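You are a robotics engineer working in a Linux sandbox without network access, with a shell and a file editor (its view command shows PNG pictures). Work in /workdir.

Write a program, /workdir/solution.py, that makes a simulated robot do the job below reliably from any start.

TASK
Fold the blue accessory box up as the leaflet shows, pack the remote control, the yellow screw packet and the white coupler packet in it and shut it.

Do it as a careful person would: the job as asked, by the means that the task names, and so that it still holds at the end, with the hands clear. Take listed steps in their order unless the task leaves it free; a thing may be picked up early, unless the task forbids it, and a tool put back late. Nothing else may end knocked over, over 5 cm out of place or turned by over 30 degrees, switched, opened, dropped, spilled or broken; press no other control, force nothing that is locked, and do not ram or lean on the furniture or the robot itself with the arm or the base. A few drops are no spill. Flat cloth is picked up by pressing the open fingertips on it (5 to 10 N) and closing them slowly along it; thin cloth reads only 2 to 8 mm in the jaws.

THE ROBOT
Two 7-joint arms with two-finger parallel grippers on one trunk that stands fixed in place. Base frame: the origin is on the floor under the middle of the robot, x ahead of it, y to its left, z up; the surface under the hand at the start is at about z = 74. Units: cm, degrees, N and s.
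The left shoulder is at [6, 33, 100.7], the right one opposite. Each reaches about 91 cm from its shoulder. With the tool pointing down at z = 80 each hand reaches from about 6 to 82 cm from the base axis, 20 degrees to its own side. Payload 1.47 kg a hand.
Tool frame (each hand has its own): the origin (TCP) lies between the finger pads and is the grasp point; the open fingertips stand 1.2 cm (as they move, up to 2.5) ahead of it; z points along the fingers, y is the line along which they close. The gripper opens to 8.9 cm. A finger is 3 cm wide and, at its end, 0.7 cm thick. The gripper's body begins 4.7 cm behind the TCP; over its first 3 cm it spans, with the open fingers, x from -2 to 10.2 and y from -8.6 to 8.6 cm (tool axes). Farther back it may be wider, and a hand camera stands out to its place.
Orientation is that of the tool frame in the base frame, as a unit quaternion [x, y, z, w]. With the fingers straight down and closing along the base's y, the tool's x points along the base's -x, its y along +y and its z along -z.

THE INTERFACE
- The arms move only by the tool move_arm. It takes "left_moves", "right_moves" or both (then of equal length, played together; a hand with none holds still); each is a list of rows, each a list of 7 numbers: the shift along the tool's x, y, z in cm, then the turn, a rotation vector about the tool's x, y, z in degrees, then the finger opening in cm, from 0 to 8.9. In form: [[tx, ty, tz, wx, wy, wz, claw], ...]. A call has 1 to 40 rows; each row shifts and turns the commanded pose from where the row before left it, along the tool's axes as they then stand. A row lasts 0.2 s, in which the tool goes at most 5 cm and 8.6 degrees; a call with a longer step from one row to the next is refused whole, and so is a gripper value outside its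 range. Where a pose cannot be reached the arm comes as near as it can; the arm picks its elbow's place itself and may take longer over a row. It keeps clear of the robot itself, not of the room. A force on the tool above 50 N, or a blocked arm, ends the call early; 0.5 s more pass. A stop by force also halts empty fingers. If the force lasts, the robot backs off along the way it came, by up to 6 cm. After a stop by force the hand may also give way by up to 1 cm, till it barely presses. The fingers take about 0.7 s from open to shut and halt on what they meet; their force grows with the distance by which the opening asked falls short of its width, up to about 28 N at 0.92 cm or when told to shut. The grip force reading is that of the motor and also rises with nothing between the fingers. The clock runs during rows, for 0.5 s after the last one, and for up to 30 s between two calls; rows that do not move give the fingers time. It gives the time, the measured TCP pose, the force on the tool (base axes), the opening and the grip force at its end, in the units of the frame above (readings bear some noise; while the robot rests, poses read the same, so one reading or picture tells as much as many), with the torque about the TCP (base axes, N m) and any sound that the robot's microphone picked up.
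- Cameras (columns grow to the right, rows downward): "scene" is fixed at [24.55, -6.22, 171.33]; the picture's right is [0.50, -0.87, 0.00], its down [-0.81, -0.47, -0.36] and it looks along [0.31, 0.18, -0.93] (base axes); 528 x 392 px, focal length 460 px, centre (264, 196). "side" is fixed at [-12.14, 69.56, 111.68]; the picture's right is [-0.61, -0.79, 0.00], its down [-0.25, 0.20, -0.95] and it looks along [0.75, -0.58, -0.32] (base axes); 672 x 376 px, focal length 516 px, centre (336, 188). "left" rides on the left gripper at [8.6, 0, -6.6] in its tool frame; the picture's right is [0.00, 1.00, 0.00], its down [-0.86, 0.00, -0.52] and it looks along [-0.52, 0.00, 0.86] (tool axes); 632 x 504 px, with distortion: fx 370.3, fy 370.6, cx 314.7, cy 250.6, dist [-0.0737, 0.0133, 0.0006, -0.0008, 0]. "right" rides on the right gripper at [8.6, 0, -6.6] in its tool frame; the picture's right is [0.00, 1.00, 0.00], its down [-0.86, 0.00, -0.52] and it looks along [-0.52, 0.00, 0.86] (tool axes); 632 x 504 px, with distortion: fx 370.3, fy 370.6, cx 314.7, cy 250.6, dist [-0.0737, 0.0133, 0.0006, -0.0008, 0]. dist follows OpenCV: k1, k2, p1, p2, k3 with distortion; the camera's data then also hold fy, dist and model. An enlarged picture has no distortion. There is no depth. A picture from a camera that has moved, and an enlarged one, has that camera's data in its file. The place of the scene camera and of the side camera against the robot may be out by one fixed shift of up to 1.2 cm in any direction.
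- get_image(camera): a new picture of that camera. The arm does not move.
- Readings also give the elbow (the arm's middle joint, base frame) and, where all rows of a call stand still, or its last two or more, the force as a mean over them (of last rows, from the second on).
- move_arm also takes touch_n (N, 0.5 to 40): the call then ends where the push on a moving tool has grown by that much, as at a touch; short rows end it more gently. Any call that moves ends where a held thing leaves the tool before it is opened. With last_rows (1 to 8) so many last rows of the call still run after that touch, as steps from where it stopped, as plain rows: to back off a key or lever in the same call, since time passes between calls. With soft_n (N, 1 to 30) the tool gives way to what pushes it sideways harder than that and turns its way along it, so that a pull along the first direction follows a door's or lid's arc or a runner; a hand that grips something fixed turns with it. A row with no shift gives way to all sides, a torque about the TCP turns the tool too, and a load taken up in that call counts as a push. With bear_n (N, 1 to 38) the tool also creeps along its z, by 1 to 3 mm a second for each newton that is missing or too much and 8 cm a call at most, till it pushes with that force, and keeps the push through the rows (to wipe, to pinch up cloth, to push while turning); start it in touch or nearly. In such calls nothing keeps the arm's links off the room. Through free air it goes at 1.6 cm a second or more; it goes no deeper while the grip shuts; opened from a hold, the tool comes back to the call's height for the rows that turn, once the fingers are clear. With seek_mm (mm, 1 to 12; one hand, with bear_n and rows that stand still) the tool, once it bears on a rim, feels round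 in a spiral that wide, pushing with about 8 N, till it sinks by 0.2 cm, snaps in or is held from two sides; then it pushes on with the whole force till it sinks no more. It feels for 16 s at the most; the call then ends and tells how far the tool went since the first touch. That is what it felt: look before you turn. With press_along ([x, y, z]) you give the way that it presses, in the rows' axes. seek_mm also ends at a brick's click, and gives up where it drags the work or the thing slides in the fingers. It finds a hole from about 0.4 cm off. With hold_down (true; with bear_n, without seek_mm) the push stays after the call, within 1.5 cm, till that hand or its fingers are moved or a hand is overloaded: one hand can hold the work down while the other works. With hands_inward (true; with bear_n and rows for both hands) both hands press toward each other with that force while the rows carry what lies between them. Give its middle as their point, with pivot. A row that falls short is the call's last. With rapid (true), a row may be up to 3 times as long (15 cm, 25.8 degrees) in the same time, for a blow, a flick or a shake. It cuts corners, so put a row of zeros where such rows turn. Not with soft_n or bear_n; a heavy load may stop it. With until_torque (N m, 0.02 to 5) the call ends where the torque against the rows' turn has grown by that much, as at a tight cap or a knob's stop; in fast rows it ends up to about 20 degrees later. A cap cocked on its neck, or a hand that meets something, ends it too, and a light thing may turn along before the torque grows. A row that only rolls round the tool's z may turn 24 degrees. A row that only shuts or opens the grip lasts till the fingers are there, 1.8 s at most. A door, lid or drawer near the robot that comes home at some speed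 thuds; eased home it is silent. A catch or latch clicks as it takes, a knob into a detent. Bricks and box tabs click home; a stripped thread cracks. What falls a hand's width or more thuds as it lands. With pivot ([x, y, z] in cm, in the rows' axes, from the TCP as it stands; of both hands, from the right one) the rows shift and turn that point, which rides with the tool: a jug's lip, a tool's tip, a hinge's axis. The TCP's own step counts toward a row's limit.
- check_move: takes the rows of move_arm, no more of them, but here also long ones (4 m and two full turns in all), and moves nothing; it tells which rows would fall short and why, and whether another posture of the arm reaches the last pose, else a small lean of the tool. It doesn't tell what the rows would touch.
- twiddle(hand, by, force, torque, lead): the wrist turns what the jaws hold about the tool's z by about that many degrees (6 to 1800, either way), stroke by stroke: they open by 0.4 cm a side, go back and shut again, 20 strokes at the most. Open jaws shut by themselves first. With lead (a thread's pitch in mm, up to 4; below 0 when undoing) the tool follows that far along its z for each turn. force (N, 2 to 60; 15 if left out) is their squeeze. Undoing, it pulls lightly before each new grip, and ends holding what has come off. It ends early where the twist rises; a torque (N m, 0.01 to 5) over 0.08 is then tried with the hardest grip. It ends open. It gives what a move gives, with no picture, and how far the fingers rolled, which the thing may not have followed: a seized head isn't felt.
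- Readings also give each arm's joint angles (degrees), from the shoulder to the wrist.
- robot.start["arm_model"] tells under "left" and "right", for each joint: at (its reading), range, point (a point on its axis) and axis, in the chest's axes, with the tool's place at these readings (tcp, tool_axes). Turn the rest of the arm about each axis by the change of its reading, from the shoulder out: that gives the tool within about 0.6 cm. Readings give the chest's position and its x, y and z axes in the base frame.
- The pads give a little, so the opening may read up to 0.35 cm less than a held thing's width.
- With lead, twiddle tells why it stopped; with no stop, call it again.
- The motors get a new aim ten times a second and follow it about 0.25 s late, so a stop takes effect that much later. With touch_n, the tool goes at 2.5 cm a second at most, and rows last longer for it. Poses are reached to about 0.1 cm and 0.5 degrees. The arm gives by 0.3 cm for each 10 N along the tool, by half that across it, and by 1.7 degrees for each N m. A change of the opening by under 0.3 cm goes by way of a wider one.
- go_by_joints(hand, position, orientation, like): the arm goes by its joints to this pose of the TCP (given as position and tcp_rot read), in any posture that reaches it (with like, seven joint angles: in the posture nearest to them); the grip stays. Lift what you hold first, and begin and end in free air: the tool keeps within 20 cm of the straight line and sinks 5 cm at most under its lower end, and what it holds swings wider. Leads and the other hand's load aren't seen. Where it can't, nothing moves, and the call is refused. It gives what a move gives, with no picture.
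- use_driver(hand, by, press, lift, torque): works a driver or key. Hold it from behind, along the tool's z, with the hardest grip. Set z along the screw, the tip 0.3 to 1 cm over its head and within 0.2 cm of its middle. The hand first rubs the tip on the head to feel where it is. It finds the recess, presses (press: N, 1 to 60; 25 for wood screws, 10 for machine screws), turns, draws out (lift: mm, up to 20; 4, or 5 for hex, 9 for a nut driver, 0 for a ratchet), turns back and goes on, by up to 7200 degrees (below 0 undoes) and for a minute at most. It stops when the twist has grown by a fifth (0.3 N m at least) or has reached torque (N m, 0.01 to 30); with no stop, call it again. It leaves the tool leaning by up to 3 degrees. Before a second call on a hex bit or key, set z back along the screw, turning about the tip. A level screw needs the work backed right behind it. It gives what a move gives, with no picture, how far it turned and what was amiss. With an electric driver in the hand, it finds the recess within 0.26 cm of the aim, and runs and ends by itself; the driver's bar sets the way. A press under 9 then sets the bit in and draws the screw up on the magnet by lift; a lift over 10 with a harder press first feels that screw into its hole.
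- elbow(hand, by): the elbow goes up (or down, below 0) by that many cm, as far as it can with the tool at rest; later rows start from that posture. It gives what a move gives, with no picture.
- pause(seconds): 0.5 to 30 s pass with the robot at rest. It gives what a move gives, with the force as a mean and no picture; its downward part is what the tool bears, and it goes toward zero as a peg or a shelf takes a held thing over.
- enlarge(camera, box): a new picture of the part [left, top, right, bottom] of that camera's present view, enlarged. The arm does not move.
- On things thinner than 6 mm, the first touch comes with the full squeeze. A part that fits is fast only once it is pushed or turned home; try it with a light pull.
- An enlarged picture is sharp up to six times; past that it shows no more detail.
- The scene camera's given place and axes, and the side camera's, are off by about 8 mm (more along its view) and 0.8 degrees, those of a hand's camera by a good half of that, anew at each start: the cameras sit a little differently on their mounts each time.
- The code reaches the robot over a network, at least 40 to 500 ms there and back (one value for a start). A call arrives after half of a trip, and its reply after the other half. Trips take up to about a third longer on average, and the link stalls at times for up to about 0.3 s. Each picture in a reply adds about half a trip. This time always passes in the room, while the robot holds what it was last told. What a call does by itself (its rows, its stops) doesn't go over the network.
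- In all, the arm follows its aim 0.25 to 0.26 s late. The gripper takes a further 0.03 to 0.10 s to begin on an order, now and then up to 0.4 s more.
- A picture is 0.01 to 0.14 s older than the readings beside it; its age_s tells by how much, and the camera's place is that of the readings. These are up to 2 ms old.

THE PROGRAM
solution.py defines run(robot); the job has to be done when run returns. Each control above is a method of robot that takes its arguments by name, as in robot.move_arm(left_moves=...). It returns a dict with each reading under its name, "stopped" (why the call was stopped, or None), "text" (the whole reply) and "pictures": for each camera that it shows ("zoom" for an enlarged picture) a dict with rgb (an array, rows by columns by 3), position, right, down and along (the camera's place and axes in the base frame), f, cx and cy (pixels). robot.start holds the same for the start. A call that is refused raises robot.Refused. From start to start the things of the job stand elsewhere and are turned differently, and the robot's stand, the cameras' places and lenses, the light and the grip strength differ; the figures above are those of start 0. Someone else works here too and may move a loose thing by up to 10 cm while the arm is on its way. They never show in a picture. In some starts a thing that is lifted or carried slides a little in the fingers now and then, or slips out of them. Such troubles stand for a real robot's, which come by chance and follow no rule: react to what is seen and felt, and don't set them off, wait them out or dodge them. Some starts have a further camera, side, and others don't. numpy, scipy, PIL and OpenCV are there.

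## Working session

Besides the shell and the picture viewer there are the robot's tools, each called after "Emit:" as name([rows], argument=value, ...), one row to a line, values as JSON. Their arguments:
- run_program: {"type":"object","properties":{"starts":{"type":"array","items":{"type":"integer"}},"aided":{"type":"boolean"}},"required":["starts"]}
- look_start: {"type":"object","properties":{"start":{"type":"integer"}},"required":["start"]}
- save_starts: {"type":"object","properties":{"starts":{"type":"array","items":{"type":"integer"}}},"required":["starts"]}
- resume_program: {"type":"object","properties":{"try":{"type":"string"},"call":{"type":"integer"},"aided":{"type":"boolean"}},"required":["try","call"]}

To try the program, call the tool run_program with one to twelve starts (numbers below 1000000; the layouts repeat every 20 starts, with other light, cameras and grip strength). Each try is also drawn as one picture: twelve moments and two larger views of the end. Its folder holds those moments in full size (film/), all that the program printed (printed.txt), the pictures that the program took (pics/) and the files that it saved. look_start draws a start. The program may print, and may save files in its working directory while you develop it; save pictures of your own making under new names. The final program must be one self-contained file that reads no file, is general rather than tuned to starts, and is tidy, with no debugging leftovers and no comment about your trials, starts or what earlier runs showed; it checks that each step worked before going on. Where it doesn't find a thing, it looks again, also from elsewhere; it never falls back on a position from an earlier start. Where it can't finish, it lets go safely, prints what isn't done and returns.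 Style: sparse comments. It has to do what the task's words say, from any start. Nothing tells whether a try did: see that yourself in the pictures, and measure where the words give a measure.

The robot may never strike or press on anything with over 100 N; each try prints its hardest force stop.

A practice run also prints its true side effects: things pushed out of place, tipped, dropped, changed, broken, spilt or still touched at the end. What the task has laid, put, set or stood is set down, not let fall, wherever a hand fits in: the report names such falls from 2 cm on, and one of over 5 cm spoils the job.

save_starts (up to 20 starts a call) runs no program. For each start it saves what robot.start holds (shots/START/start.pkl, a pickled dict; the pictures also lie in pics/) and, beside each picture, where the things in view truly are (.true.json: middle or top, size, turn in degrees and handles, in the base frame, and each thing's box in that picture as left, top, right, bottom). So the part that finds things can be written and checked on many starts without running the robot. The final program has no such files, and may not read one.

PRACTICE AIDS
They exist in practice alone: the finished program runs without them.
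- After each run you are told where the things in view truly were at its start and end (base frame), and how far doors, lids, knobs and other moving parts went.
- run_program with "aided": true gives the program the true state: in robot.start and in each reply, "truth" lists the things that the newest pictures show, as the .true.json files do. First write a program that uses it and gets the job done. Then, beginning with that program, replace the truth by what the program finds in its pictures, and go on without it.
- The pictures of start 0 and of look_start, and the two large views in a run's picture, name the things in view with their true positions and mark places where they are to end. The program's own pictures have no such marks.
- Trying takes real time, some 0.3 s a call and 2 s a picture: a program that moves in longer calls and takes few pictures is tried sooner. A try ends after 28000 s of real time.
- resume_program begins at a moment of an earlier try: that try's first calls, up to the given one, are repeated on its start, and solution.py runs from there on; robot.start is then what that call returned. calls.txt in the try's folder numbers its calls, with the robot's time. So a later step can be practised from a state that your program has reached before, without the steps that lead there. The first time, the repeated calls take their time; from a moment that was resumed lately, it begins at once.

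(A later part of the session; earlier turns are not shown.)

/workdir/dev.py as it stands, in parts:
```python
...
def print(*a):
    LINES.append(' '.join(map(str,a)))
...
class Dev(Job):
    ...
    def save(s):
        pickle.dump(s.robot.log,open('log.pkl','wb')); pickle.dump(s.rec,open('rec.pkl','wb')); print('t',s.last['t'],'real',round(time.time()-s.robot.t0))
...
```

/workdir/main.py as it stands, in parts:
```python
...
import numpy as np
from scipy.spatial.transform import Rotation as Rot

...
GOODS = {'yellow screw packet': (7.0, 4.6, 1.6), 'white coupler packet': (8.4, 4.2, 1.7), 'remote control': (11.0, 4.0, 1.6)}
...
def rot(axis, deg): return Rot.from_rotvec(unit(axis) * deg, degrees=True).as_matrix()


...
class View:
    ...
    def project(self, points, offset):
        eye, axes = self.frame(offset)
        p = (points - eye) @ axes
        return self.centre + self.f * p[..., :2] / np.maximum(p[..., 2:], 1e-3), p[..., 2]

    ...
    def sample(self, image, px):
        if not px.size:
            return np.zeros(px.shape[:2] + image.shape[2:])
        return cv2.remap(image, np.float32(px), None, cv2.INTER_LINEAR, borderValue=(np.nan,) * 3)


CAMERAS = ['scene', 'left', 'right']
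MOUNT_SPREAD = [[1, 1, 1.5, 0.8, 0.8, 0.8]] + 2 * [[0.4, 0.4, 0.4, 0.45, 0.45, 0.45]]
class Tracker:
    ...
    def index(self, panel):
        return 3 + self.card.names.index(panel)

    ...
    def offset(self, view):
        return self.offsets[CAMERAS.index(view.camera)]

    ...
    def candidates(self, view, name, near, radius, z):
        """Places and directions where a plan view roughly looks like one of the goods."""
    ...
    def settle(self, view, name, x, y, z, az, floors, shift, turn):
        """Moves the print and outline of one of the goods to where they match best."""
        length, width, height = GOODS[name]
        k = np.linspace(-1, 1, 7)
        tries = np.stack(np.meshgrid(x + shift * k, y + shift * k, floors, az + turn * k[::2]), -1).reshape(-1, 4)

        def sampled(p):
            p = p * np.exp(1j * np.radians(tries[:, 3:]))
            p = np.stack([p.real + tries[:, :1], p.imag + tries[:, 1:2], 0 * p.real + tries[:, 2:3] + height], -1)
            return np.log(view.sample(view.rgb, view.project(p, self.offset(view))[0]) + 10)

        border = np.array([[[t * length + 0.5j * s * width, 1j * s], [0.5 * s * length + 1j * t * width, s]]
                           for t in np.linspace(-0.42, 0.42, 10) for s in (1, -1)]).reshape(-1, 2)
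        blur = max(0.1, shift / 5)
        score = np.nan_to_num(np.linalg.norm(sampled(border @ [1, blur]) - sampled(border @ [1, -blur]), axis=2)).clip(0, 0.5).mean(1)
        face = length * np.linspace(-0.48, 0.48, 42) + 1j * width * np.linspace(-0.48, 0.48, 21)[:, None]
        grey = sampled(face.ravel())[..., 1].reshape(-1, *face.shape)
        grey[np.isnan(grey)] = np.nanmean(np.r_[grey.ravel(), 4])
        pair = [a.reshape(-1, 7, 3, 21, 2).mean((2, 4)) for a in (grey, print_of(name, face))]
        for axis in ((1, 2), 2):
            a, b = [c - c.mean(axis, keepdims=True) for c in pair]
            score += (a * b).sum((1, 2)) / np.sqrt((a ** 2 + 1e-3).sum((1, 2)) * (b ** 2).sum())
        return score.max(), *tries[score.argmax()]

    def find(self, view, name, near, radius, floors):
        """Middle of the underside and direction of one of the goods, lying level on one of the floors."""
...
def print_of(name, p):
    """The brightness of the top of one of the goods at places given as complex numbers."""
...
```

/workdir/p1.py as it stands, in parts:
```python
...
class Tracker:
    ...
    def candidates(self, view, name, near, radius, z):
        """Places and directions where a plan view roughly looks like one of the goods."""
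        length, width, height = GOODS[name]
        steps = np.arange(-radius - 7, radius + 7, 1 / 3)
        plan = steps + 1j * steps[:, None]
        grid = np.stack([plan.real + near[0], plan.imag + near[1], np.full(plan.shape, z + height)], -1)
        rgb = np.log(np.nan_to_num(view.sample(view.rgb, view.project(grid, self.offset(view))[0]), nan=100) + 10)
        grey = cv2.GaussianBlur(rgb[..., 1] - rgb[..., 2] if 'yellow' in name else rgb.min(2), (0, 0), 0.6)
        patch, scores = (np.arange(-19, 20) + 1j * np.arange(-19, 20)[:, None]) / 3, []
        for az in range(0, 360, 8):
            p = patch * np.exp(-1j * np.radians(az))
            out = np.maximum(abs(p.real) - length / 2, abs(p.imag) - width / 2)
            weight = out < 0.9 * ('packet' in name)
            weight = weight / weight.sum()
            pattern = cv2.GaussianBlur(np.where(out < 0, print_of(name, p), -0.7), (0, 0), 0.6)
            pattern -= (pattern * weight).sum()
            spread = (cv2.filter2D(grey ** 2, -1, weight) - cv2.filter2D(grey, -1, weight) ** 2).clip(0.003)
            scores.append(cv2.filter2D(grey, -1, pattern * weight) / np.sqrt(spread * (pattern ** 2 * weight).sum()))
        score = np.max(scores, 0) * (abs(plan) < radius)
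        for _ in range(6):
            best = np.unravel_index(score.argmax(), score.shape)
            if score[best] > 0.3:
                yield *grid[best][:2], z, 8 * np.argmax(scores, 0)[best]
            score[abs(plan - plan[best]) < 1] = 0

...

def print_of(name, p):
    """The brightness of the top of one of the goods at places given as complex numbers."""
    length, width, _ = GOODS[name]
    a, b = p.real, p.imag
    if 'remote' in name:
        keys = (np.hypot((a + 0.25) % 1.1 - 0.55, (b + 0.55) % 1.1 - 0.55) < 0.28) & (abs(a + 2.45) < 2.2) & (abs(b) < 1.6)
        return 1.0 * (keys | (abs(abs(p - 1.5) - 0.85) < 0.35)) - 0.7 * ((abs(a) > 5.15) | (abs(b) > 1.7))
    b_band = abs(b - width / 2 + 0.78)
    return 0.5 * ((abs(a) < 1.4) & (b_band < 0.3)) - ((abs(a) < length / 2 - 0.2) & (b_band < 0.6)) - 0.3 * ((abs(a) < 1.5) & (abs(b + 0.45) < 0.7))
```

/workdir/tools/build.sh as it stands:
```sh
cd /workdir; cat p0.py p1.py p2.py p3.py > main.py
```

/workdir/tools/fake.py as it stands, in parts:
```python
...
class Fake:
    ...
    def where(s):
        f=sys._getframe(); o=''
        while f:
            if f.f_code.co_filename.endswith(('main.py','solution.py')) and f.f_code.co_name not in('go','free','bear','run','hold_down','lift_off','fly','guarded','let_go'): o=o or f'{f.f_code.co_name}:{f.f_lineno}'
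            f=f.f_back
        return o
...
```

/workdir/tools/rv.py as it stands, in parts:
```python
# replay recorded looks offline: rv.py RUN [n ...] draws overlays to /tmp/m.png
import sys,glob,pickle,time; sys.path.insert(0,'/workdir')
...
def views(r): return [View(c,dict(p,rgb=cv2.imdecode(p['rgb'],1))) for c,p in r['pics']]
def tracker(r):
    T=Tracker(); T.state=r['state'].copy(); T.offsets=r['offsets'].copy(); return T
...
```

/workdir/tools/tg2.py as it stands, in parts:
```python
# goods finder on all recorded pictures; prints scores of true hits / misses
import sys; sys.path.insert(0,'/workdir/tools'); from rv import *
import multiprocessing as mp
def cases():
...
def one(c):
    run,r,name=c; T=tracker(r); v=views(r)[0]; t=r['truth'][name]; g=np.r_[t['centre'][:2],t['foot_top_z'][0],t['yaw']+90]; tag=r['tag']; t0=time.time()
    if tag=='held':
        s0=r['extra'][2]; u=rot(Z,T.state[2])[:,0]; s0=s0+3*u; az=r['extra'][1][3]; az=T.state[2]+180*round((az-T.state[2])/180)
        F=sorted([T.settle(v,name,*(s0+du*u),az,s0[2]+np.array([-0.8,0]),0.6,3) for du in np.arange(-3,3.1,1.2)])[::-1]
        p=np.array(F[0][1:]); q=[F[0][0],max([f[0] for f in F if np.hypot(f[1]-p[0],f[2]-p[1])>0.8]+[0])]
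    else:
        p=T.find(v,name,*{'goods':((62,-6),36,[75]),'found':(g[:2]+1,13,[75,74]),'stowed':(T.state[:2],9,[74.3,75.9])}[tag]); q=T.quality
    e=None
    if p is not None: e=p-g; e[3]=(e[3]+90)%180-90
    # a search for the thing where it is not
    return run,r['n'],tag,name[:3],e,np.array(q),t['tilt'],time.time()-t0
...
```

```bash
cd /workdir && cat tools/rv.py | head -60; cat > /tmp/gal.py <<'EOF'
import sys; sys.path.insert(0,'/workdir/tools'); from tg2 import *
C=[c for c in cases() if c[2].startswith(sys.argv[1]) and c[1]['tag']!='goods']
tiles=[]
for run,r,name in C:
    T=tracker(r); v=views(r)[0]; t=r['truth'][name]; L,W,H=GOODS[name]
    p=(np.arange(-70,70)+1j*np.arange(-35,35)[:,None])/10*np.exp(1j*np.radians(t['yaw']+90))
    g=np.stack([p.real+t['centre'][0],p.imag+t['centre'][1],0*p.real+t['foot_top_z'][0]+H],-1)
    im=np.nan_to_num(v.sample(v.rgb,v.project(g,T.offset(v))[0])).clip(0,255).astype(np.uint8)
    im=cv2.resize(im,None,fx=2,fy=2); cv2.putText(im,f"{run[:3]}_{run[9:]} {r['n']} {r['tag']}",(2,12),0,0.45,(255,255,0),1); tiles.append(im)
while len(tiles)%5: tiles.append(0*tiles[0])
cv2.imwrite('/tmp/m.png',np.vstack([np.hstack(tiles[i:i+5]) for i in range(0,len(tiles),5)])[...,::-1]); print(len(C))
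EOF
export OMP_NUM_THREADS=1; python /tmp/gal.py rem
```

```text
# replay recorded looks offline: rv.py RUN [n ...] draws overlays to /tmp/m.png
import sys,glob,pickle,time; sys.path.insert(0,'/workdir')
from dev import *; from builtins import print
def load(run): return pickle.load(open(glob.glob(f'/workdir/runs/{run}*/rec.pkl')[0],'rb'))
def views(r): return [View(c,dict(p,rgb=cv2.imdecode(p['rgb'],1))) for c,p in r['pics']]
def tracker(r):
    T=Tracker(); T.state=r['state'].copy(); T.offsets=r['offsets'].copy(); return T
def truth(r):
    T=r['truth']; b=T.get('blue accessory box'); return (np.r_[b['centre'][:2],b['yaw']+90] if b else None),{KEY[key(n)]:t['now'] for n,t in T.items() if 'now' in t and n.startswith('blue')}
def draw(T,v,k=1):
    im=cv2.resize(np.uint8(np.clip(v.rgb[...,::-1],0,255)),None,fx=k,fy=k,interpolation=cv2.INTER_CUBIC); o=T.offset(v)
    px,d=v.project(T.card.points(T.state),o)
    for p in px[d>5]:
        if abs(p).max()<5000: cv2.circle(im,tuple(np.int32(((p+.5)*k-.5)*16)),4,(255,0,255),-1,cv2.LINE_AA,4)
    i,n,q,m=T.card.match(T.state,v,o,0.3)
    for p,e in zip(px[i],m[np.isfinite(m)]): cv2.circle(im,tuple(np.int32(((p+.5)*k-.5)*16)),20,(0,255,0) if abs(e)<.08 else (0,255,255) if abs(e)<.16 else (0,0,255),-1,cv2.LINE_AA,4)
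    return im
def sheet(ims,cols=3,w=600,h=480,f='/tmp/m.png'):
    o=[]
    for i in ims:
        k=min(w/i.shape[1],h/i.shape[0]); i=cv2.resize(i,None,fx=k,fy=k,interpolation=cv2.INTER_AREA)[:h,:w]; o.append(np.pad(i,((0,h-i.shape[0]),(0,w-i.shape[1]),(0,0))))
    o+=[o[0]*0]*(-len(o)%cols); cv2.imwrite(f,np.vstack([np.hstack(o[i:i+cols]) for i in range(0,len(o),cols)]))
if __name__=='__main__':
    R=load(sys.argv[1]); ims=[]
    for r in R:
        if str(r['n']) in sys.argv[2:]:
            for v in views(r):
                im=draw(tracker(r),v) if not os.environ.get('RAW') else np.uint8(v.rgb[...,::-1]).copy(); cv2.putText(im,f"{r['n']} {v.camera}",(5,20),0,0.7,(0,255,255),2); ims.append(im)
    sheet(ims,int(os.environ.get('COLS',3)))
22
```

View /tmp/m.png

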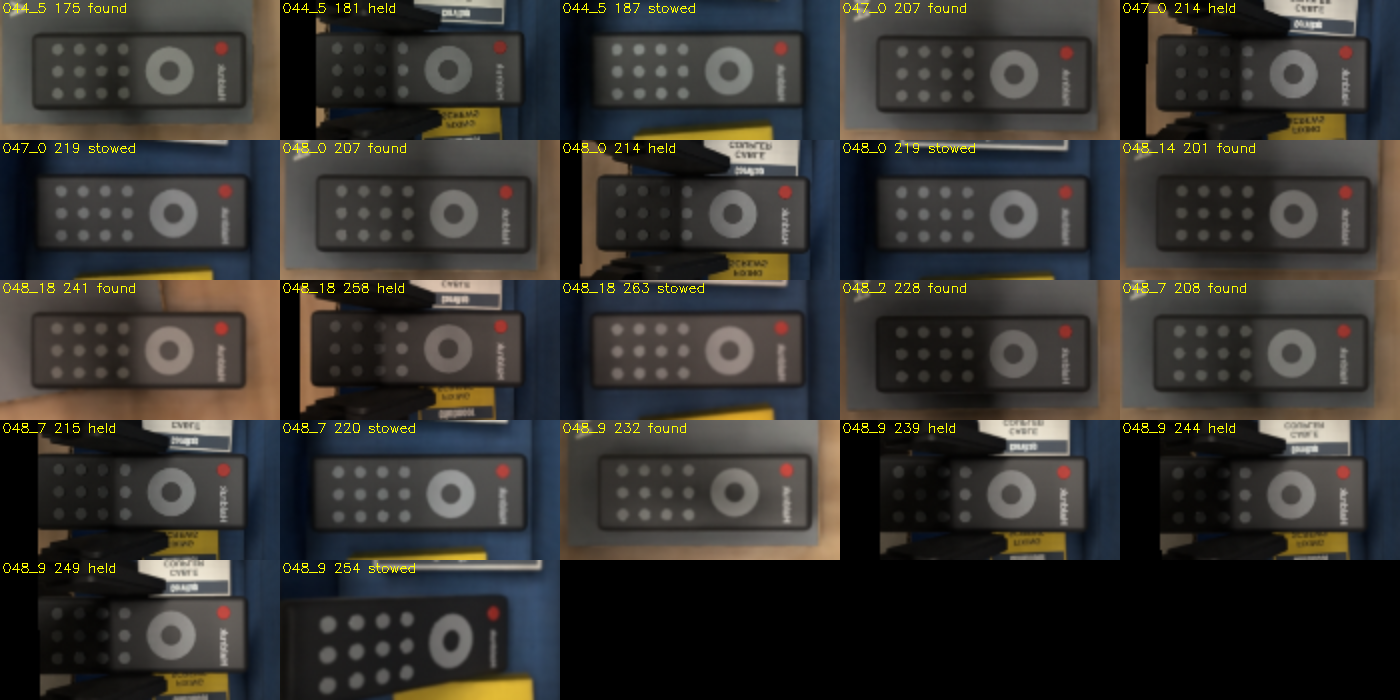

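```bash
cd /workdir && cp p1.py tools/p1_ctx8.py && cp p3.py tools/p3_ctx8.py && python - <<'EOF'
s=open('p1.py').read()
old=s[s.index("        face = length * np.linspace(-0.48, 0.48, 42)"):s.index("        return score.max(), *tries[score.argmax()]")]
new='''        face = length * np.linspace(-0.48, 0.48, 42) + 1j * width * np.linspace(-0.48, 0.48, 21)[:, None]
        grey = sampled(face.ravel())[..., 1].reshape(-1, *face.shape)
        hidden = np.isnan(grey)
        grey[hidden] = np.nanmean(np.r_[grey.ravel(), 4])
        cell = np.array([width / 21, length / 42])
        for fine, coarse in BANDS:
            a, b = [gaussian_filter(c, (0, *fine / cell)) - gaussian_filter(c, (0, *coarse / cell)) for c in (grey, print_of(name, face)[None])]
            a[hidden] = 0
            score += (a * b).sum((1, 2)) / np.sqrt((a ** 2 + 3e-4).sum((1, 2)) * (b ** 2).sum())
'''
s=s.replace(old,new)
s=s.replace("CAMERAS = ['scene'","BANDS = [(0.1, 0.5), (0.2, 1.0)]\nCAMERAS = ['scene'")
open('p1.py','w').write(s)
s=open('p0.py').read()
s=s.replace("from scipy.spatial","from scipy.ndimage import gaussian_filter\nfrom scipy.spatial")
open('p0.py','w').write(s)
EOF
cat > tools/tg3.py <<'EOF'
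# margins of the goods finder: best fit at the truth vs best fit elsewhere
import sys; sys.path.insert(0,'/workdir/tools'); from tg2 import *
import main
def one3(c):
    run,r,name=c; T=tracker(r); v=views(r)[0]; t=r['truth'][name]; g=np.r_[t['centre'][:2],t['foot_top_z'][0],t['yaw']+90]; tag=r['tag']; t0=time.time()
    if tag=='held':
        s0=r['extra'][2]; u=rot(Z,T.state[2])[:,0]; s0=s0+3*u; az=r['extra'][1][3]; az=T.state[2]+180*round((az-T.state[2])/180)
        F=[T.settle(v,name,*(s0+du*u),az,s0[2]+np.array([-0.8,0]),0.6,3) for du in np.arange(-3,3.1,1.2)]
    else:
        near,rad,fl={'goods':((62,-6),36,[75]),'found':(g[:2]+1,13,[75,74]),'stowed':(T.state[:2],9,[74.3,75.9])}[tag]
        F=[T.settle(v,name,*p,fl,0.6,6) for p in T.candidates(v,name,near,rad,fl[0])]
    F=np.array(F+[[0,0,0,0,0]]); d=np.hypot(*(F[:,1:3]-g[:2]).T); da=abs((F[:,4]-g[3]+90)%180-90)
    hit=(d<0.6)&(da<6)
    return run,r['n'],tag,name[:3],F[hit,0].max(initial=0),F[~hit&(d<2),0].max(initial=0),F[d>=2,0].max(initial=0),t['tilt'],time.time()-t0
if __name__=='__main__':
    if len(sys.argv)>1: main.BANDS[:]=eval(sys.argv[1])
    O=mp.Pool(2).map(one3,list(cases())); S={}
    for run,n,tag,name,h,m,f,tilt,dt in O:
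        if h<=max(m,f): print('BAD',run,n,tag,name,np.round([h,m,f],2),tilt)
        else: S.setdefault((tag,name),[]).append([h,m,f,h-m,h-f,dt])
    for k,a in sorted(S.items()): a=np.array(a); print(k,len(a),'hit min %.2f med %.2f | near %.2f far %.2f | margins %.2f %.2f t %.1f'%(a[:,0].min(),np.median(a[:,0]),a[:,1].max(),a[:,2].max(),a[:,3].min(),a[:,4].min(),a[:,5].mean()))
EOF
sh tools/build.sh; export OMP_NUM_THREADS=1; time python tools/tg3.py
```

```text
BAD 047_start0 172 stowed yel [0.   0.   1.42] 0
BAD 048_start14 201 found rem [0.  0.  1.1] 0
BAD 048_start18 198 stowed yel [0.   0.   1.42] 0
BAD 048_start2 220 held whi [1.63 1.65 0.87] 0
BAD 048_start2 228 found rem [0.   0.   0.96] 0
BAD 048_start9 204 stowed whi [0.   0.   1.49] 0
BAD 048_start9 232 found rem [0.   0.   0.97] 0
BAD 048_start9 254 stowed rem [0.   0.   1.27] 42
('found', 'rem') 5 hit min 1.95 med 1.99 | near 0.00 far 1.30 | margins 1.95 0.69 t 0.5
('found', 'whi') 11 hit min 1.85 med 2.08 | near 1.62 far 1.72 | margins 0.42 0.18 t 0.5
('found', 'yel') 11 hit min 1.56 med 1.78 | near 1.66 far 1.14 | margins 0.08 0.65 t 0.5
('goods', 'rem') 22 hit min 1.70 med 1.88 | near 0.00 far 1.42 | margins 1.70 0.29 t 0.9
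('goods', 'whi') 23 hit min 1.95 med 2.09 | near 1.65 far 1.33 | margins 0.44 0.80 t 1.0
('goods', 'yel') 25 hit min 1.69 med 1.89 | near 1.58 far 1.19 | margins 0.29 0.70 t 0.9
('held', 'rem') 8 hit min 1.34 med 1.70 | near 1.33 far 1.27 | margins 0.13 0.07 t 0.3
('held', 'whi') 7 hit min 1.64 med 1.82 | near 1.47 far 1.09 | margins 0.27 0.73 t 0.3
('held', 'yel') 8 hit min 1.31 med 1.45 | near 1.10 far 0.94 | margins 0.40 0.57 t 0.4
('stowed', 'rem') 5 hit min 2.07 med 2.12 | near 1.25 far 1.38 | margins 0.96 0.74 t 0.5
('stowed', 'whi') 8 hit min 1.81 med 1.99 | near 1.64 far 1.14 | margins 0.23 0.79 t 0.5
('stowed', 'yel') 8 hit min 1.69 med 2.02 | near 1.65 far 1.35 | margins 0.21 0.52 t 0.5
real	0m55.776s
user	1m44.789s
sys	0m2.711s
```

```bash
cd /workdir && export OMP_NUM_THREADS=1; python /tmp/gal.py yel; cp /tmp/m.png /tmp/y.png; python /tmp/gal.py whi; python -c "
import cv2,numpy as np
a=cv2.imread('/tmp/y.png');b=cv2.imread('/tmp/m.png');cv2.imwrite('/tmp/m.png',np.vstack([a[:560],b[:560]]))"
```

```text
29
28
```

View /tmp/m.png

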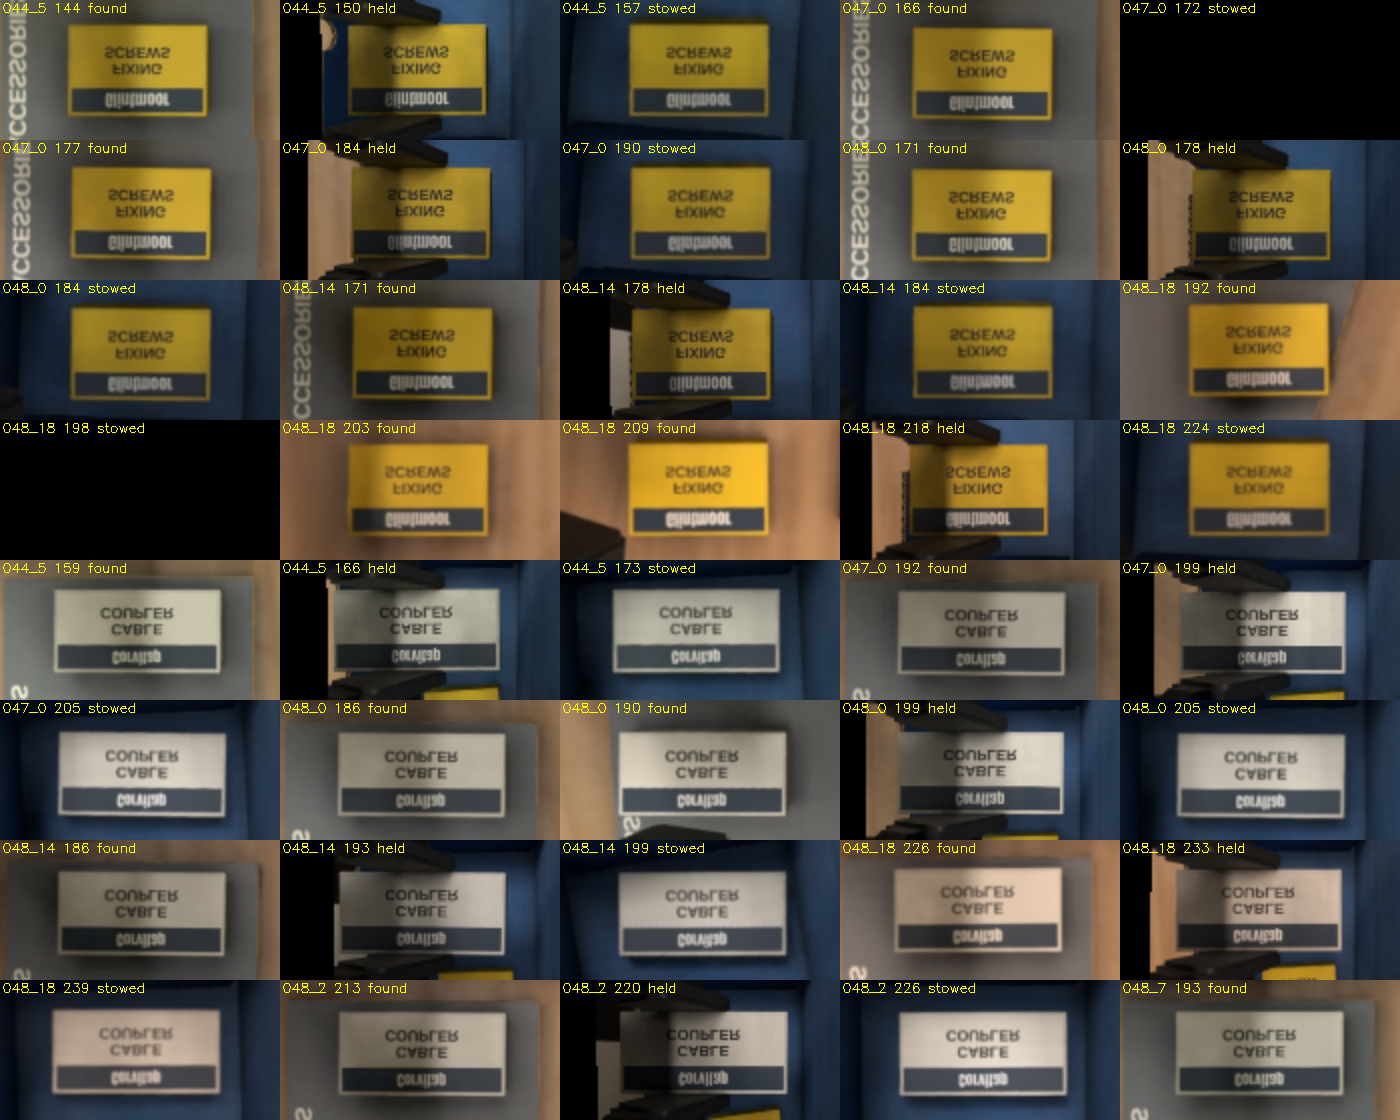

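```bash
cd /workdir && python - <<'EOF'
s=open('p1.py').read()
old=s[s.index("        grey = cv2.GaussianBlur(rgb[..., 1] - rgb[..., 2] if"):s.index("        score = np.max(scores, 0) * (abs(plan) < radius)")]
new='''        grey = detail(rgb[..., 1], 0.6, 3)
        patch, scores = (np.arange(-19, 20) + 1j * np.arange(-19, 20)[:, None]) / 3, []
        for az in range(0, 360, 8):
            p = patch * np.exp(-1j * np.radians(az))
            inside = (abs(p.real) < length / 2) & (abs(p.imag) < width / 2)
            pattern, weight = detail(np.where(inside, print_of(name, p), -0.5), 0.6, 3), inside / inside.sum()
            spread = (cv2.filter2D(grey ** 2, -1, weight) + 3e-4) * (pattern ** 2 * weight).sum()
            scores.append(cv2.filter2D(grey, -1, pattern * weight) / np.sqrt(spread))
'''
s=s.replace(old,new)
s=s.replace("score = np.max(scores, 0) * (abs(plan) < radius)","score = (np.max(scores, 0) - cv2.blur(off_colour(name, rgb), (7, 7)) / 2) * (abs(plan) < radius)")
old=s[s.index("        grey = sampled(face.ravel())[..., 1]"):s.index("        return score.max(), *tries[score.argmax()]")]
new='''        rgb = sampled(face.ravel()).reshape(-1, *face.shape, 3)
        shown = np.isfinite(rgb[..., 1])
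        rgb[~shown] = np.nanmean(np.r_[rgb.ravel(), 4])
        score -= off_colour(name, np.median(rgb, (1, 2)))
        cells = np.array([0, 21 / width, 42 / length])
        for size in (0.1, 0.2):
            a, b = [detail(c, size * cells, 5 * size * cells) * shown for c in (rgb[..., 1], print_of(name, face)[None])]
            score += (a * b).sum((1, 2)) / np.sqrt((a ** 2 + 3e-4).sum((1, 2)) * (b ** 2 + 3e-4).sum((1, 2)) / shown.mean((1, 2)).clip(0.1))
'''
s=s.replace(old,new)
s=s.replace("BANDS = [(0.1, 0.5), (0.2, 1.0)]\n","")
old=s[s.index("def print_of"):]
new='''def detail(image, fine, coarse):
    return gaussian_filter(image, fine) - gaussian_filter(image, coarse)


def off_colour(name, log_rgb):
    yellow = np.clip((log_rgb[..., 1] - log_rgb[..., 2] - 0.3) / 0.4, 0, 1)
    return abs(yellow - ('yellow' in name))


def print_of(name, p):
    """The brightness of the top of one of the goods at places given as complex numbers."""
    length, width, _ = GOODS[name]
    a, b = abs(p.real), p.imag
    if 'remote' in name:
        keys = (np.hypot((p.real + 0.25) % 1.1 - 0.55, (b + 0.55) % 1.1 - 0.55) < 0.28) & (abs(p.real + 2.45) < 2.2) & (abs(b) < 1.6)
        return 1.0 * (keys | (abs(abs(p - 1.5) - 0.85) < 0.35)) - 0.7 * ((a > 5.15) | (abs(b) > 1.7))
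    band = abs(b - width / 2 + 0.78)
    words = (a < 1.7) & (abs(b + 0.88) < 0.27) | (a < 1.25) & (abs(b + 0.03) < 0.27)
    return 0.6 * ((a < 1.4) & (band < 0.3)) - ((a < length / 2 - 0.2) & (band < 0.6)) - 0.5 * words


'''
s=s.replace(old,new)
open('p1.py','w').write(s)
EOF
sh tools/build.sh; export OMP_NUM_THREADS=1; time python tools/tg3.py
```

```text
BAD 044_start5 18 goods rem [0.  0.  1.4] 0
BAD 044_start5 142 goods whi [0.   0.   1.38] 0
BAD 044_start5 142 goods rem [0.   0.   1.41] 0
BAD 046_start18 18 goods rem [0.  0.  1.4] 0
BAD 046_start5 18 goods rem [0.   0.   1.41] 0
BAD 047_start0 172 stowed yel [0 0 0] 0
BAD 047_start0 205 stowed whi [0.   1.09 1.06] 0
BAD 047_start18 18 goods rem [0.   0.   1.39] 0
BAD 047_start5 18 goods rem [0.   0.   1.41] 0
BAD 048_start12 18 goods rem [0.   0.   1.39] 0
BAD 048_start14 18 goods rem [0.  0.  1.2] 0
BAD 048_start14 178 held yel [1.08 1.53 0.44] 0
BAD 048_start14 199 stowed whi [0.   1.54 1.21] 0
BAD 048_start14 201 found rem [0.   0.   1.02] 0
BAD 048_start18 18 goods rem [0.   0.   1.39] 0
BAD 048_start18 198 stowed yel [0 0 0] 0
BAD 048_start2 18 goods rem [0.   0.   1.19] 0
BAD 048_start2 220 held whi [1.61 1.62 0.79] 0
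BAD 048_start2 228 found rem [0.   0.   1.19] 0
BAD 048_start5 18 goods rem [0.   0.   1.41] 0
BAD 048_start7 18 goods whi [0.   0.   1.33] 0
BAD 048_start7 206 stowed whi [0.   1.21 1.18] 0
BAD 048_start7 208 found rem [0.   0.   1.26] 0
BAD 048_start9 204 stowed whi [0.   0.   1.41] 0
BAD 048_start9 254 stowed rem [0.   0.   1.21] 42
('found', 'rem') 5 hit min 1.98 med 2.00 | near 0.98 far 1.30 | margins 1.00 0.70 t 0.5
('found', 'whi') 11 hit min 1.86 med 2.10 | near 1.48 far 1.62 | margins 0.60 0.32 t 0.6
('found', 'yel') 11 hit min 1.66 med 1.86 | near 1.43 far 0.96 | margins 0.34 1.03 t 0.5
('goods', 'rem') 11 hit min 1.85 med 1.98 | near 0.00 far 1.40 | margins 1.85 0.45 t 0.9
('goods', 'whi') 21 hit min 2.00 med 2.10 | near 1.48 far 1.42 | margins 0.62 0.60 t 0.9
('goods', 'yel') 25 hit min 1.75 med 1.95 | near 1.62 far 0.51 | margins 0.31 1.44 t 0.9
('held', 'rem') 8 hit min 1.34 med 1.70 | near 1.32 far 1.27 | margins 0.13 0.07 t 0.4
('held', 'whi') 7 hit min 1.63 med 1.83 | near 1.47 far 1.09 | margins 0.28 0.75 t 0.5
('held', 'yel') 7 hit min 1.09 med 1.41 | near 0.90 far 0.57 | margins 0.43 0.69 t 0.5
('stowed', 'rem') 5 hit min 2.07 med 2.11 | near 0.00 far 1.40 | margins 2.07 0.67 t 0.5
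('stowed', 'whi') 5 hit min 1.76 med 1.83 | near 1.47 far 1.23 | margins 0.33 0.56 t 0.5
('stowed', 'yel') 8 hit min 1.77 med 2.09 | near 1.51 far 0.83 | margins 0.45 1.22 t 0.6
real	0m57.064s
user	1m41.571s
sys	0m7.397s
```

```bash
cd /workdir && cat > /tmp/avg.py <<'EOF'
import sys; sys.path.insert(0,'/workdir/tools'); from tg2 import *
rows=[]
for name in GOODS:
    L,W,H=GOODS[name]; A=[]
    p0=(np.arange(-130,130)+0.5+1j*(np.arange(-60,60)[:,None]+0.5))/20
    for run,r,n in cases():
        if n!=name or r['tag'] not in('found','stowed') or r['truth'][name]['tilt']: continue
        T=tracker(r); v=views(r)[0]; t=r['truth'][name]
        if np.hypot(*(np.array(t['centre'][:2])-v.position[:2]))>20: continue
        sc,x,y,z,az=T.settle(v,name,*t['centre'][:2],0,t['yaw']+90,[t['foot_top_z'][0]],0.4,1.5)
        sc,x,y,z,az=T.settle(v,name,x,y,0,az,[z],0.12,0.7)
        p=p0*np.exp(1j*np.radians(az)); g=np.stack([p.real+x,p.imag+y,0*p.real+z+H],-1)
        A.append(np.log(v.sample(v.rgb,v.project(g,T.offset(v))[0])+10))
    A=np.nanmean(A,0); np.save('/tmp/avg_%s.npy'%name[:3],A)
    im=(np.exp(A)-10); im=np.uint8(np.clip(im/im.max()*255,0,255))
    tp=np.where((abs(p0.real)<L/2)&(abs(p0.imag)<W/2),print_of(name,p0),-0.5); tp=np.uint8(np.clip(128+100*tp,0,255))
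    rows.append(np.hstack([im,np.dstack([tp]*3)]))
    print(name,'across a=0:',np.round(A[::4,130,1],1)); print(' along b=0:',np.round(A[60,::4,1],1))
cv2.imwrite('/tmp/m.png',cv2.resize(np.vstack(rows)[...,::-1],None,fx=2,fy=2))
EOF
export OMP_NUM_THREADS=1; python /tmp/avg.py
```

```text
yellow screw packet across a=0: [4.2 4.1 4.  4.1 4.9 4.9 4.9 4.9 4.9 4.8 4.4 4.4 4.8 4.9 4.4 4.4 4.7 4.9 4.9 4.9 4.1 4.8 4.9 5.  4.3 4.  4.8 4.  4.  4. ]
 along b=0: [4.  4.2 4.1 4.3 4.3 4.2 4.2 4.2 4.2 4.2 4.2 4.1 4.1 4.1 4.1 4.4 4.8 4.8 4.8 4.8 4.8 4.8 4.8 4.8 4.8 4.8 4.8 4.5 4.8 4.3 4.7 4.3 4.8 4.7 4.4 4.6 4.6 5.  4.9 5.1 5.1 5.1 5.1 5.1 5.1 5.1 5.1 5.1 5.1
 5.  4.4 4.2 4.3 4.3 4.3 4.3 4.4 4.3 4.3 4.3 4.3 4.3 4.3 4.4 4.4]
white coupler packet across a=0: [4.  4.  4.  4.  4.  5.  5.1 5.1 5.1 5.1 4.6 4.9 5.  5.1 5.  4.9 4.9 5.1 5.1 4.2 4.5 4.9 5.1 4.5 4.2 5.  4.  4.1 4.2 4.3]
 along b=0: [4.  3.9 3.9 4.  4.1 4.1 4.1 4.1 4.1 4.1 4.1 4.1 4.9 5.  5.  5.1 5.1 5.1 5.1 5.1 5.1 5.1 5.1 5.1 5.1 5.1 4.9 4.9 4.9 5.  4.6 5.1 4.4 4.8 5.  5.  5.2 4.6 5.1 5.2 5.3 5.3 5.3 5.3 5.3 5.3 5.3 5.3 5.3
 5.3 5.3 5.3 5.2 5.1 4.1 4.2 4.3 4.3 4.3 4.2 4.3 4.4 4.4 4.4 4.5]
remote control across a=0: [4.2 4.2 4.2 4.1 4.1 3.9 3.8 4.2 4.2 4.2 4.2 4.2 4.2 4.1 4.1 4.1 4.1 4.1 4.1 4.1 4.1 4.1 4.1 4.  3.6 3.9 3.9 4.  4.  4.1]
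 along b=0: [4.  3.9 3.8 3.8 3.8 3.8 3.8 4.  4.1 4.1 4.2 4.7 4.7 4.5 4.1 4.1 4.5 4.7 4.7 4.2 4.1 4.1 4.6 4.6 4.5 4.  4.  4.4 4.6 4.6 4.1 4.1 4.1 4.2 4.7 4.8 4.8 4.8 4.3 4.3 4.3 4.3 4.5 4.9 4.9 4.9 4.5 4.4 4.4
 4.4 4.4 4.4 4.8 4.9 4.4 4.4 4.4 4.4 3.9 3.9 4.1 4.3 4.4 4.5 4.5]
```

View /tmp/m.png

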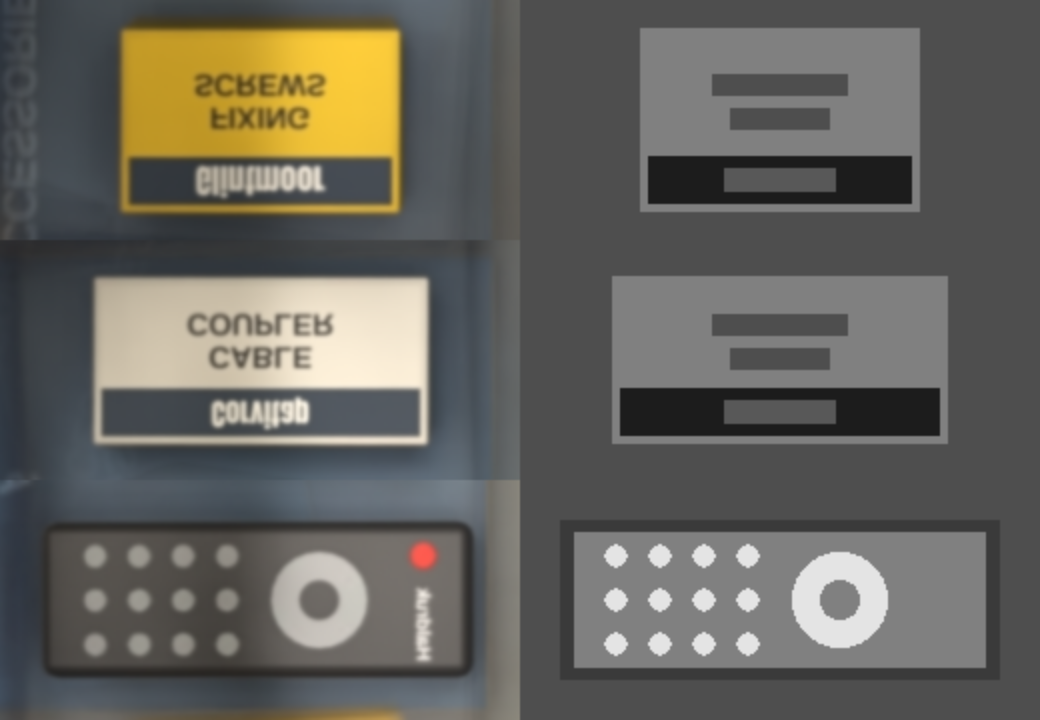

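```bash
cd /workdir && python - <<'EOF'
s=open('p1.py').read()
old=s[s.index("        grey = detail(rgb[..., 1], 0.6, 3)"):s.index("        for _ in range(6):\n            best = np.unravel_index")]
new='''        grey, red = detail(rgb[..., 1], 0.6, COARSE[0]), detail(rgb[..., 0] - rgb[..., 1], 0.6, 3).clip(0, 0.3)
        patch, scores = (np.arange(-21, 22) + 1j * np.arange(-21, 22)[:, None]) / 3, []
        for az in range(0, 360, 8):
            p = patch * np.exp(-1j * np.radians(az))
            out = np.maximum(abs(p.real) - length / 2, abs(p.imag) - width / 2)
            weight = out < (-0.3 if 'remote' in name else 0.7)
            weight, key = weight / weight.sum(), abs(p - RED_KEY) < 0.4
            pattern = detail(np.where(out < 0, print_of(name, p), -0.8 * ('packet' in name)), 0.6, COARSE[0])
            spread = (cv2.filter2D(grey ** 2, -1, weight) + 3e-4) * (pattern ** 2 * weight).sum()
            scores.append(cv2.filter2D(grey, -1, pattern * weight) / np.sqrt(spread))
            if 'remote' in name:
                scores[-1] += cv2.filter2D(red, -1, key / key.sum())
        score = (np.max(scores, 0) - cv2.blur(off_colour(name, rgb), (7, 7)) / 2) * (abs(plan) < radius)
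'''
s=s.replace(old,new)
s=s.replace("CAMERAS = ['scene'","COARSE = [4.5]\nRED_KEY = 4.1 - 1.1j\nCAMERAS = ['scene'")
s=s.replace("return 1.0 * (keys | (abs(abs(p - 1.5) - 0.85) < 0.35)) - 0.7 * ((a > 5.15) | (abs(b) > 1.7))",
"return (keys | (abs(abs(p - 1.5) - 0.85) < 0.35)) + 0.5 * ((abs(p.real - 4.1) < 0.25) & (abs(b - 0.6) < 0.9)) - 0.35 * ((a > 5.15) | (abs(b) > 1.7))")
s=s.replace("return 0.6 * ((a < 1.4) & (band < 0.3))","return 0.8 * ((a < 1.4) & (band < 0.3))").replace("- 0.5 * words","- 0.4 * words")
open('p1.py','w').write(s)
s=open('tools/tg3.py').read().replace("main.BANDS","main.COARSE"); open('tools/tg3.py','w').write(s)
EOF
sh tools/build.sh; export OMP_NUM_THREADS=1; time python tools/tg3.py
```

```text
BAD 044_start5 181 held rem [1.12 1.04 1.24] 0
BAD 047_start0 172 stowed yel [0 0 0] 0
BAD 048_start14 178 held yel [1.16 1.65 0.43] 0
BAD 048_start18 198 stowed yel [0 0 0] 0
BAD 048_start9 204 stowed whi [0.   0.   1.31] 0
BAD 048_start9 254 stowed rem [0.   1.36 1.06] 42
('found', 'rem') 8 hit min 1.92 med 2.03 | near 1.07 far 1.17 | margins 0.91 0.86 t 0.7
('found', 'whi') 11 hit min 1.88 med 2.11 | near 1.69 far 1.14 | margins 0.19 0.74 t 0.7
('found', 'yel') 11 hit min 1.74 med 1.96 | near 1.49 far 0.83 | margins 0.36 1.18 t 0.5
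('goods', 'rem') 22 hit min 1.87 med 2.01 | near 1.18 far 1.20 | margins 0.80 0.68 t 1.2
('goods', 'whi') 23 hit min 1.99 med 2.11 | near 1.46 far 1.29 | margins 0.63 0.79 t 0.9
('goods', 'yel') 25 hit min 1.81 med 2.00 | near 1.69 far 0.00 | margins 0.32 1.81 t 1.0
('held', 'rem') 7 hit min 1.48 med 1.73 | near 1.20 far 1.04 | margins 0.55 0.45 t 0.5
('held', 'whi') 8 hit min 1.66 med 1.85 | near 1.50 far 1.08 | margins 0.30 0.79 t 0.5
('held', 'yel') 7 hit min 1.17 med 1.53 | near 1.03 far 0.49 | margins 0.45 0.84 t 0.5
('stowed', 'rem') 5 hit min 1.97 med 2.05 | near 1.27 far 1.34 | margins 0.70 0.63 t 0.7
('stowed', 'whi') 8 hit min 1.78 med 1.88 | near 1.54 far 0.99 | margins 0.39 0.90 t 0.7
('stowed', 'yel') 8 hit min 1.87 med 2.19 | near 1.47 far 0.00 | margins 0.61 1.87 t 0.6
real	1m4.543s
user	1m57.737s
sys	0m8.641s
```

```bash
cd /workdir && cat > /tmp/h.py <<'EOF'
import sys; sys.path.insert(0,'/workdir/tools'); from tg2 import *
def f(c):
    run,r,name=c
    T=tracker(r); v=views(r)[0]; t=r['truth'][name]; g=np.r_[t['centre'][:2],t['foot_top_z'][0],t['yaw']+90]
    s0=r['extra'][2]; u=rot(Z,T.state[2])[:,0]; s0=s0+3*u; az=r['extra'][1][3]; az=T.state[2]+180*round((az-T.state[2])/180)
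    o=f"{run} {r['n']} {name[:3]} true-start {np.round(g[:3]-s0,1)} tilt {t['tilt']}"
    for fl in ([-0.8,0],[-0.6,-0.2,0.2]):
        b=max(T.settle(v,name,*(s0+du*u),az,s0[2]+np.array(fl),0.6,3) for du in np.arange(-3,3.1,1.2))
        b=T.settle(v,name,*b[1:],b[3]+np.array([-0.3,0,0.3]),0.2,1.5)
        e=np.array(b[1:])-g; e[3]=(e[3]+90)%180-90; o+=f' | {b[0]:.2f} {e.round(1)}'
    return o
print('\n'.join(mp.Pool(2).map(f,[c for c in cases() if c[1]['tag']=='held'])))
EOF
export OMP_NUM_THREADS=1; python /tmp/h.py
```

```text
044_start5 150 yel true-start [-2.5 -0.1 -0.3] tilt 0 | 1.78 [-0.3 -0.  -0.5 -0.7] | 1.73 [-0.3 -0.  -0.6 -0.7]
044_start5 166 whi true-start [-2.9  0.1  0.1] tilt 0 | 1.97 [-0.4 -0.  -0.4 -0.5] | 1.98 [-0.4 -0.  -0.3 -0.5]
044_start5 181 rem true-start [-3.  -0.1 -0.2] tilt 0 | 1.25 [ 2.8 -0.2 -0.6 -0.6] | 1.26 [ 2.8 -0.1 -0.7 -1.6]
047_start0 184 yel true-start [-0.   0.2  0.4] tilt 0 | 1.68 [-0.   0.1 -0.1  0.4] | 1.72 [-0.1  0.1 -0.3  0.4]
047_start0 199 whi true-start [-0.2  0.   0.3] tilt 0 | 1.86 [ 0.1  0.1 -0.8  0.1] | 1.97 [ 0.   0.  -0.6  0.1]
047_start0 214 rem true-start [-0.4  0.   0.1] tilt 0 | 1.88 [-0.1  0.1 -0.4  0.6] | 1.92 [-0.   0.1 -0.3  0.6]
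048_start0 178 yel true-start [-0.2  0.   0.2] tilt 0 | 1.68 [-0.1  0.2 -0.5 -0.5] | 1.74 [-0.   0.2 -0.4 -0.5]
048_start0 199 whi true-start [ 0.2  0.1 -0.1] tilt 0 | 2.01 [-0.   0.1 -0.4  0.2] | 2.01 [-0.   0.1 -0.5  0.2]
048_start0 214 rem true-start [-0.4 -0.1 -0.1] tilt 0 | 1.96 [-0.1  0.1 -0.4  0.5] | 2.01 [ 0.   0.1 -0.2  0.5]
048_start14 178 yel true-start [-0.2 -0.   0.1] tilt 0 | 1.72 [-0.4  0.1 -0.6  0.5] | 1.91 [-0.3  0.1 -0.4 -0.5]
048_start14 193 whi true-start [-0.6  0.2  0.1] tilt 0 | 2.03 [-0.1  0.1 -0.4  1.1] | 2.05 [-0.1  0.1 -0.3  1.1]
048_start18 218 yel true-start [ 0.2 -0.   0.1] tilt 0 | 1.89 [-0.1 -0.1 -0.1 -0.3] | 1.91 [-0.2 -0.1 -0.2 -0.3]
048_start18 233 whi true-start [-0.  -0.2 -0. ] tilt 0 | 1.93 [-0.5 -0.  -0.5  0.4] | 1.96 [-0.3 -0.  -0.3  0.4]
048_start18 258 rem true-start [ 0.1  0.2 -0.1] tilt 0 | 1.89 [-0.4 -0.2 -0.4 -0.3] | 1.95 [-0.2 -0.1 -0.2 -0.3]
048_start2 205 yel true-start [-0.1 -0.1  0.1] tilt 0 | 1.62 [ 0.   0.2 -0.4  1.2] | 1.62 [ 0.1  0.2 -0.4  1.2]
048_start2 220 whi true-start [-0.1 -0.2  0.3] tilt 0 | 1.92 [ 0.   0.  -0.3  0.1] | 1.95 [ 0.1  0.1 -0.1  1.1]
048_start7 185 yel true-start [ 0.1  0.2 -0. ] tilt 0 | 1.82 [-0.1  0.  -0.3 -0.5] | 1.89 [-0.1  0.  -0.2  0.5]
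048_start7 200 whi true-start [ 0.1  0.2 -0. ] tilt 0 | 2.01 [-0.2  0.1 -0.3  0.2] | 2.00 [-0.1  0.1 -0.5  0.2]
048_start7 215 rem true-start [-0.1 -0.1  0. ] tilt 0 | 1.88 [-0.2  0.1 -0.3  0.5] | 1.88 [-0.1  0.1 -0.2  0.5]
048_start9 190 yel true-start [-0.3 -0.   0.4] tilt 0 | 1.70 [-0.   0.1 -0.1 -0.7] | 1.75 [-0.1  0.1 -0.3 -0.7]
048_start9 224 whi true-start [-0.2 -0.1 -0.1] tilt 0 | 1.92 [-0.2  0.1 -0.2  0.2] | 1.91 [-0.1  0.1 -0.1  0.2]
048_start9 239 rem true-start [-0.1 -0.2  0. ] tilt 0 | 1.70 [-0.1  0.2 -0.3  0.7] | 1.72 [-0.1  0.1 -0.2  0.7]
048_start9 244 rem true-start [-0.2 -0.   0.2] tilt 1 | 1.71 [-0.1  0.2 -0.2 -0.3] | 1.70 [-0.1  0.1 -0.1 -0.3]
048_start9 249 rem true-start [-0.2  0.1  0.1] tilt 1 | 1.69 [-0.1  0.2 -0.1 -0.3] | 1.69 [-0.2  0.2 -0.3 -0.3]
```

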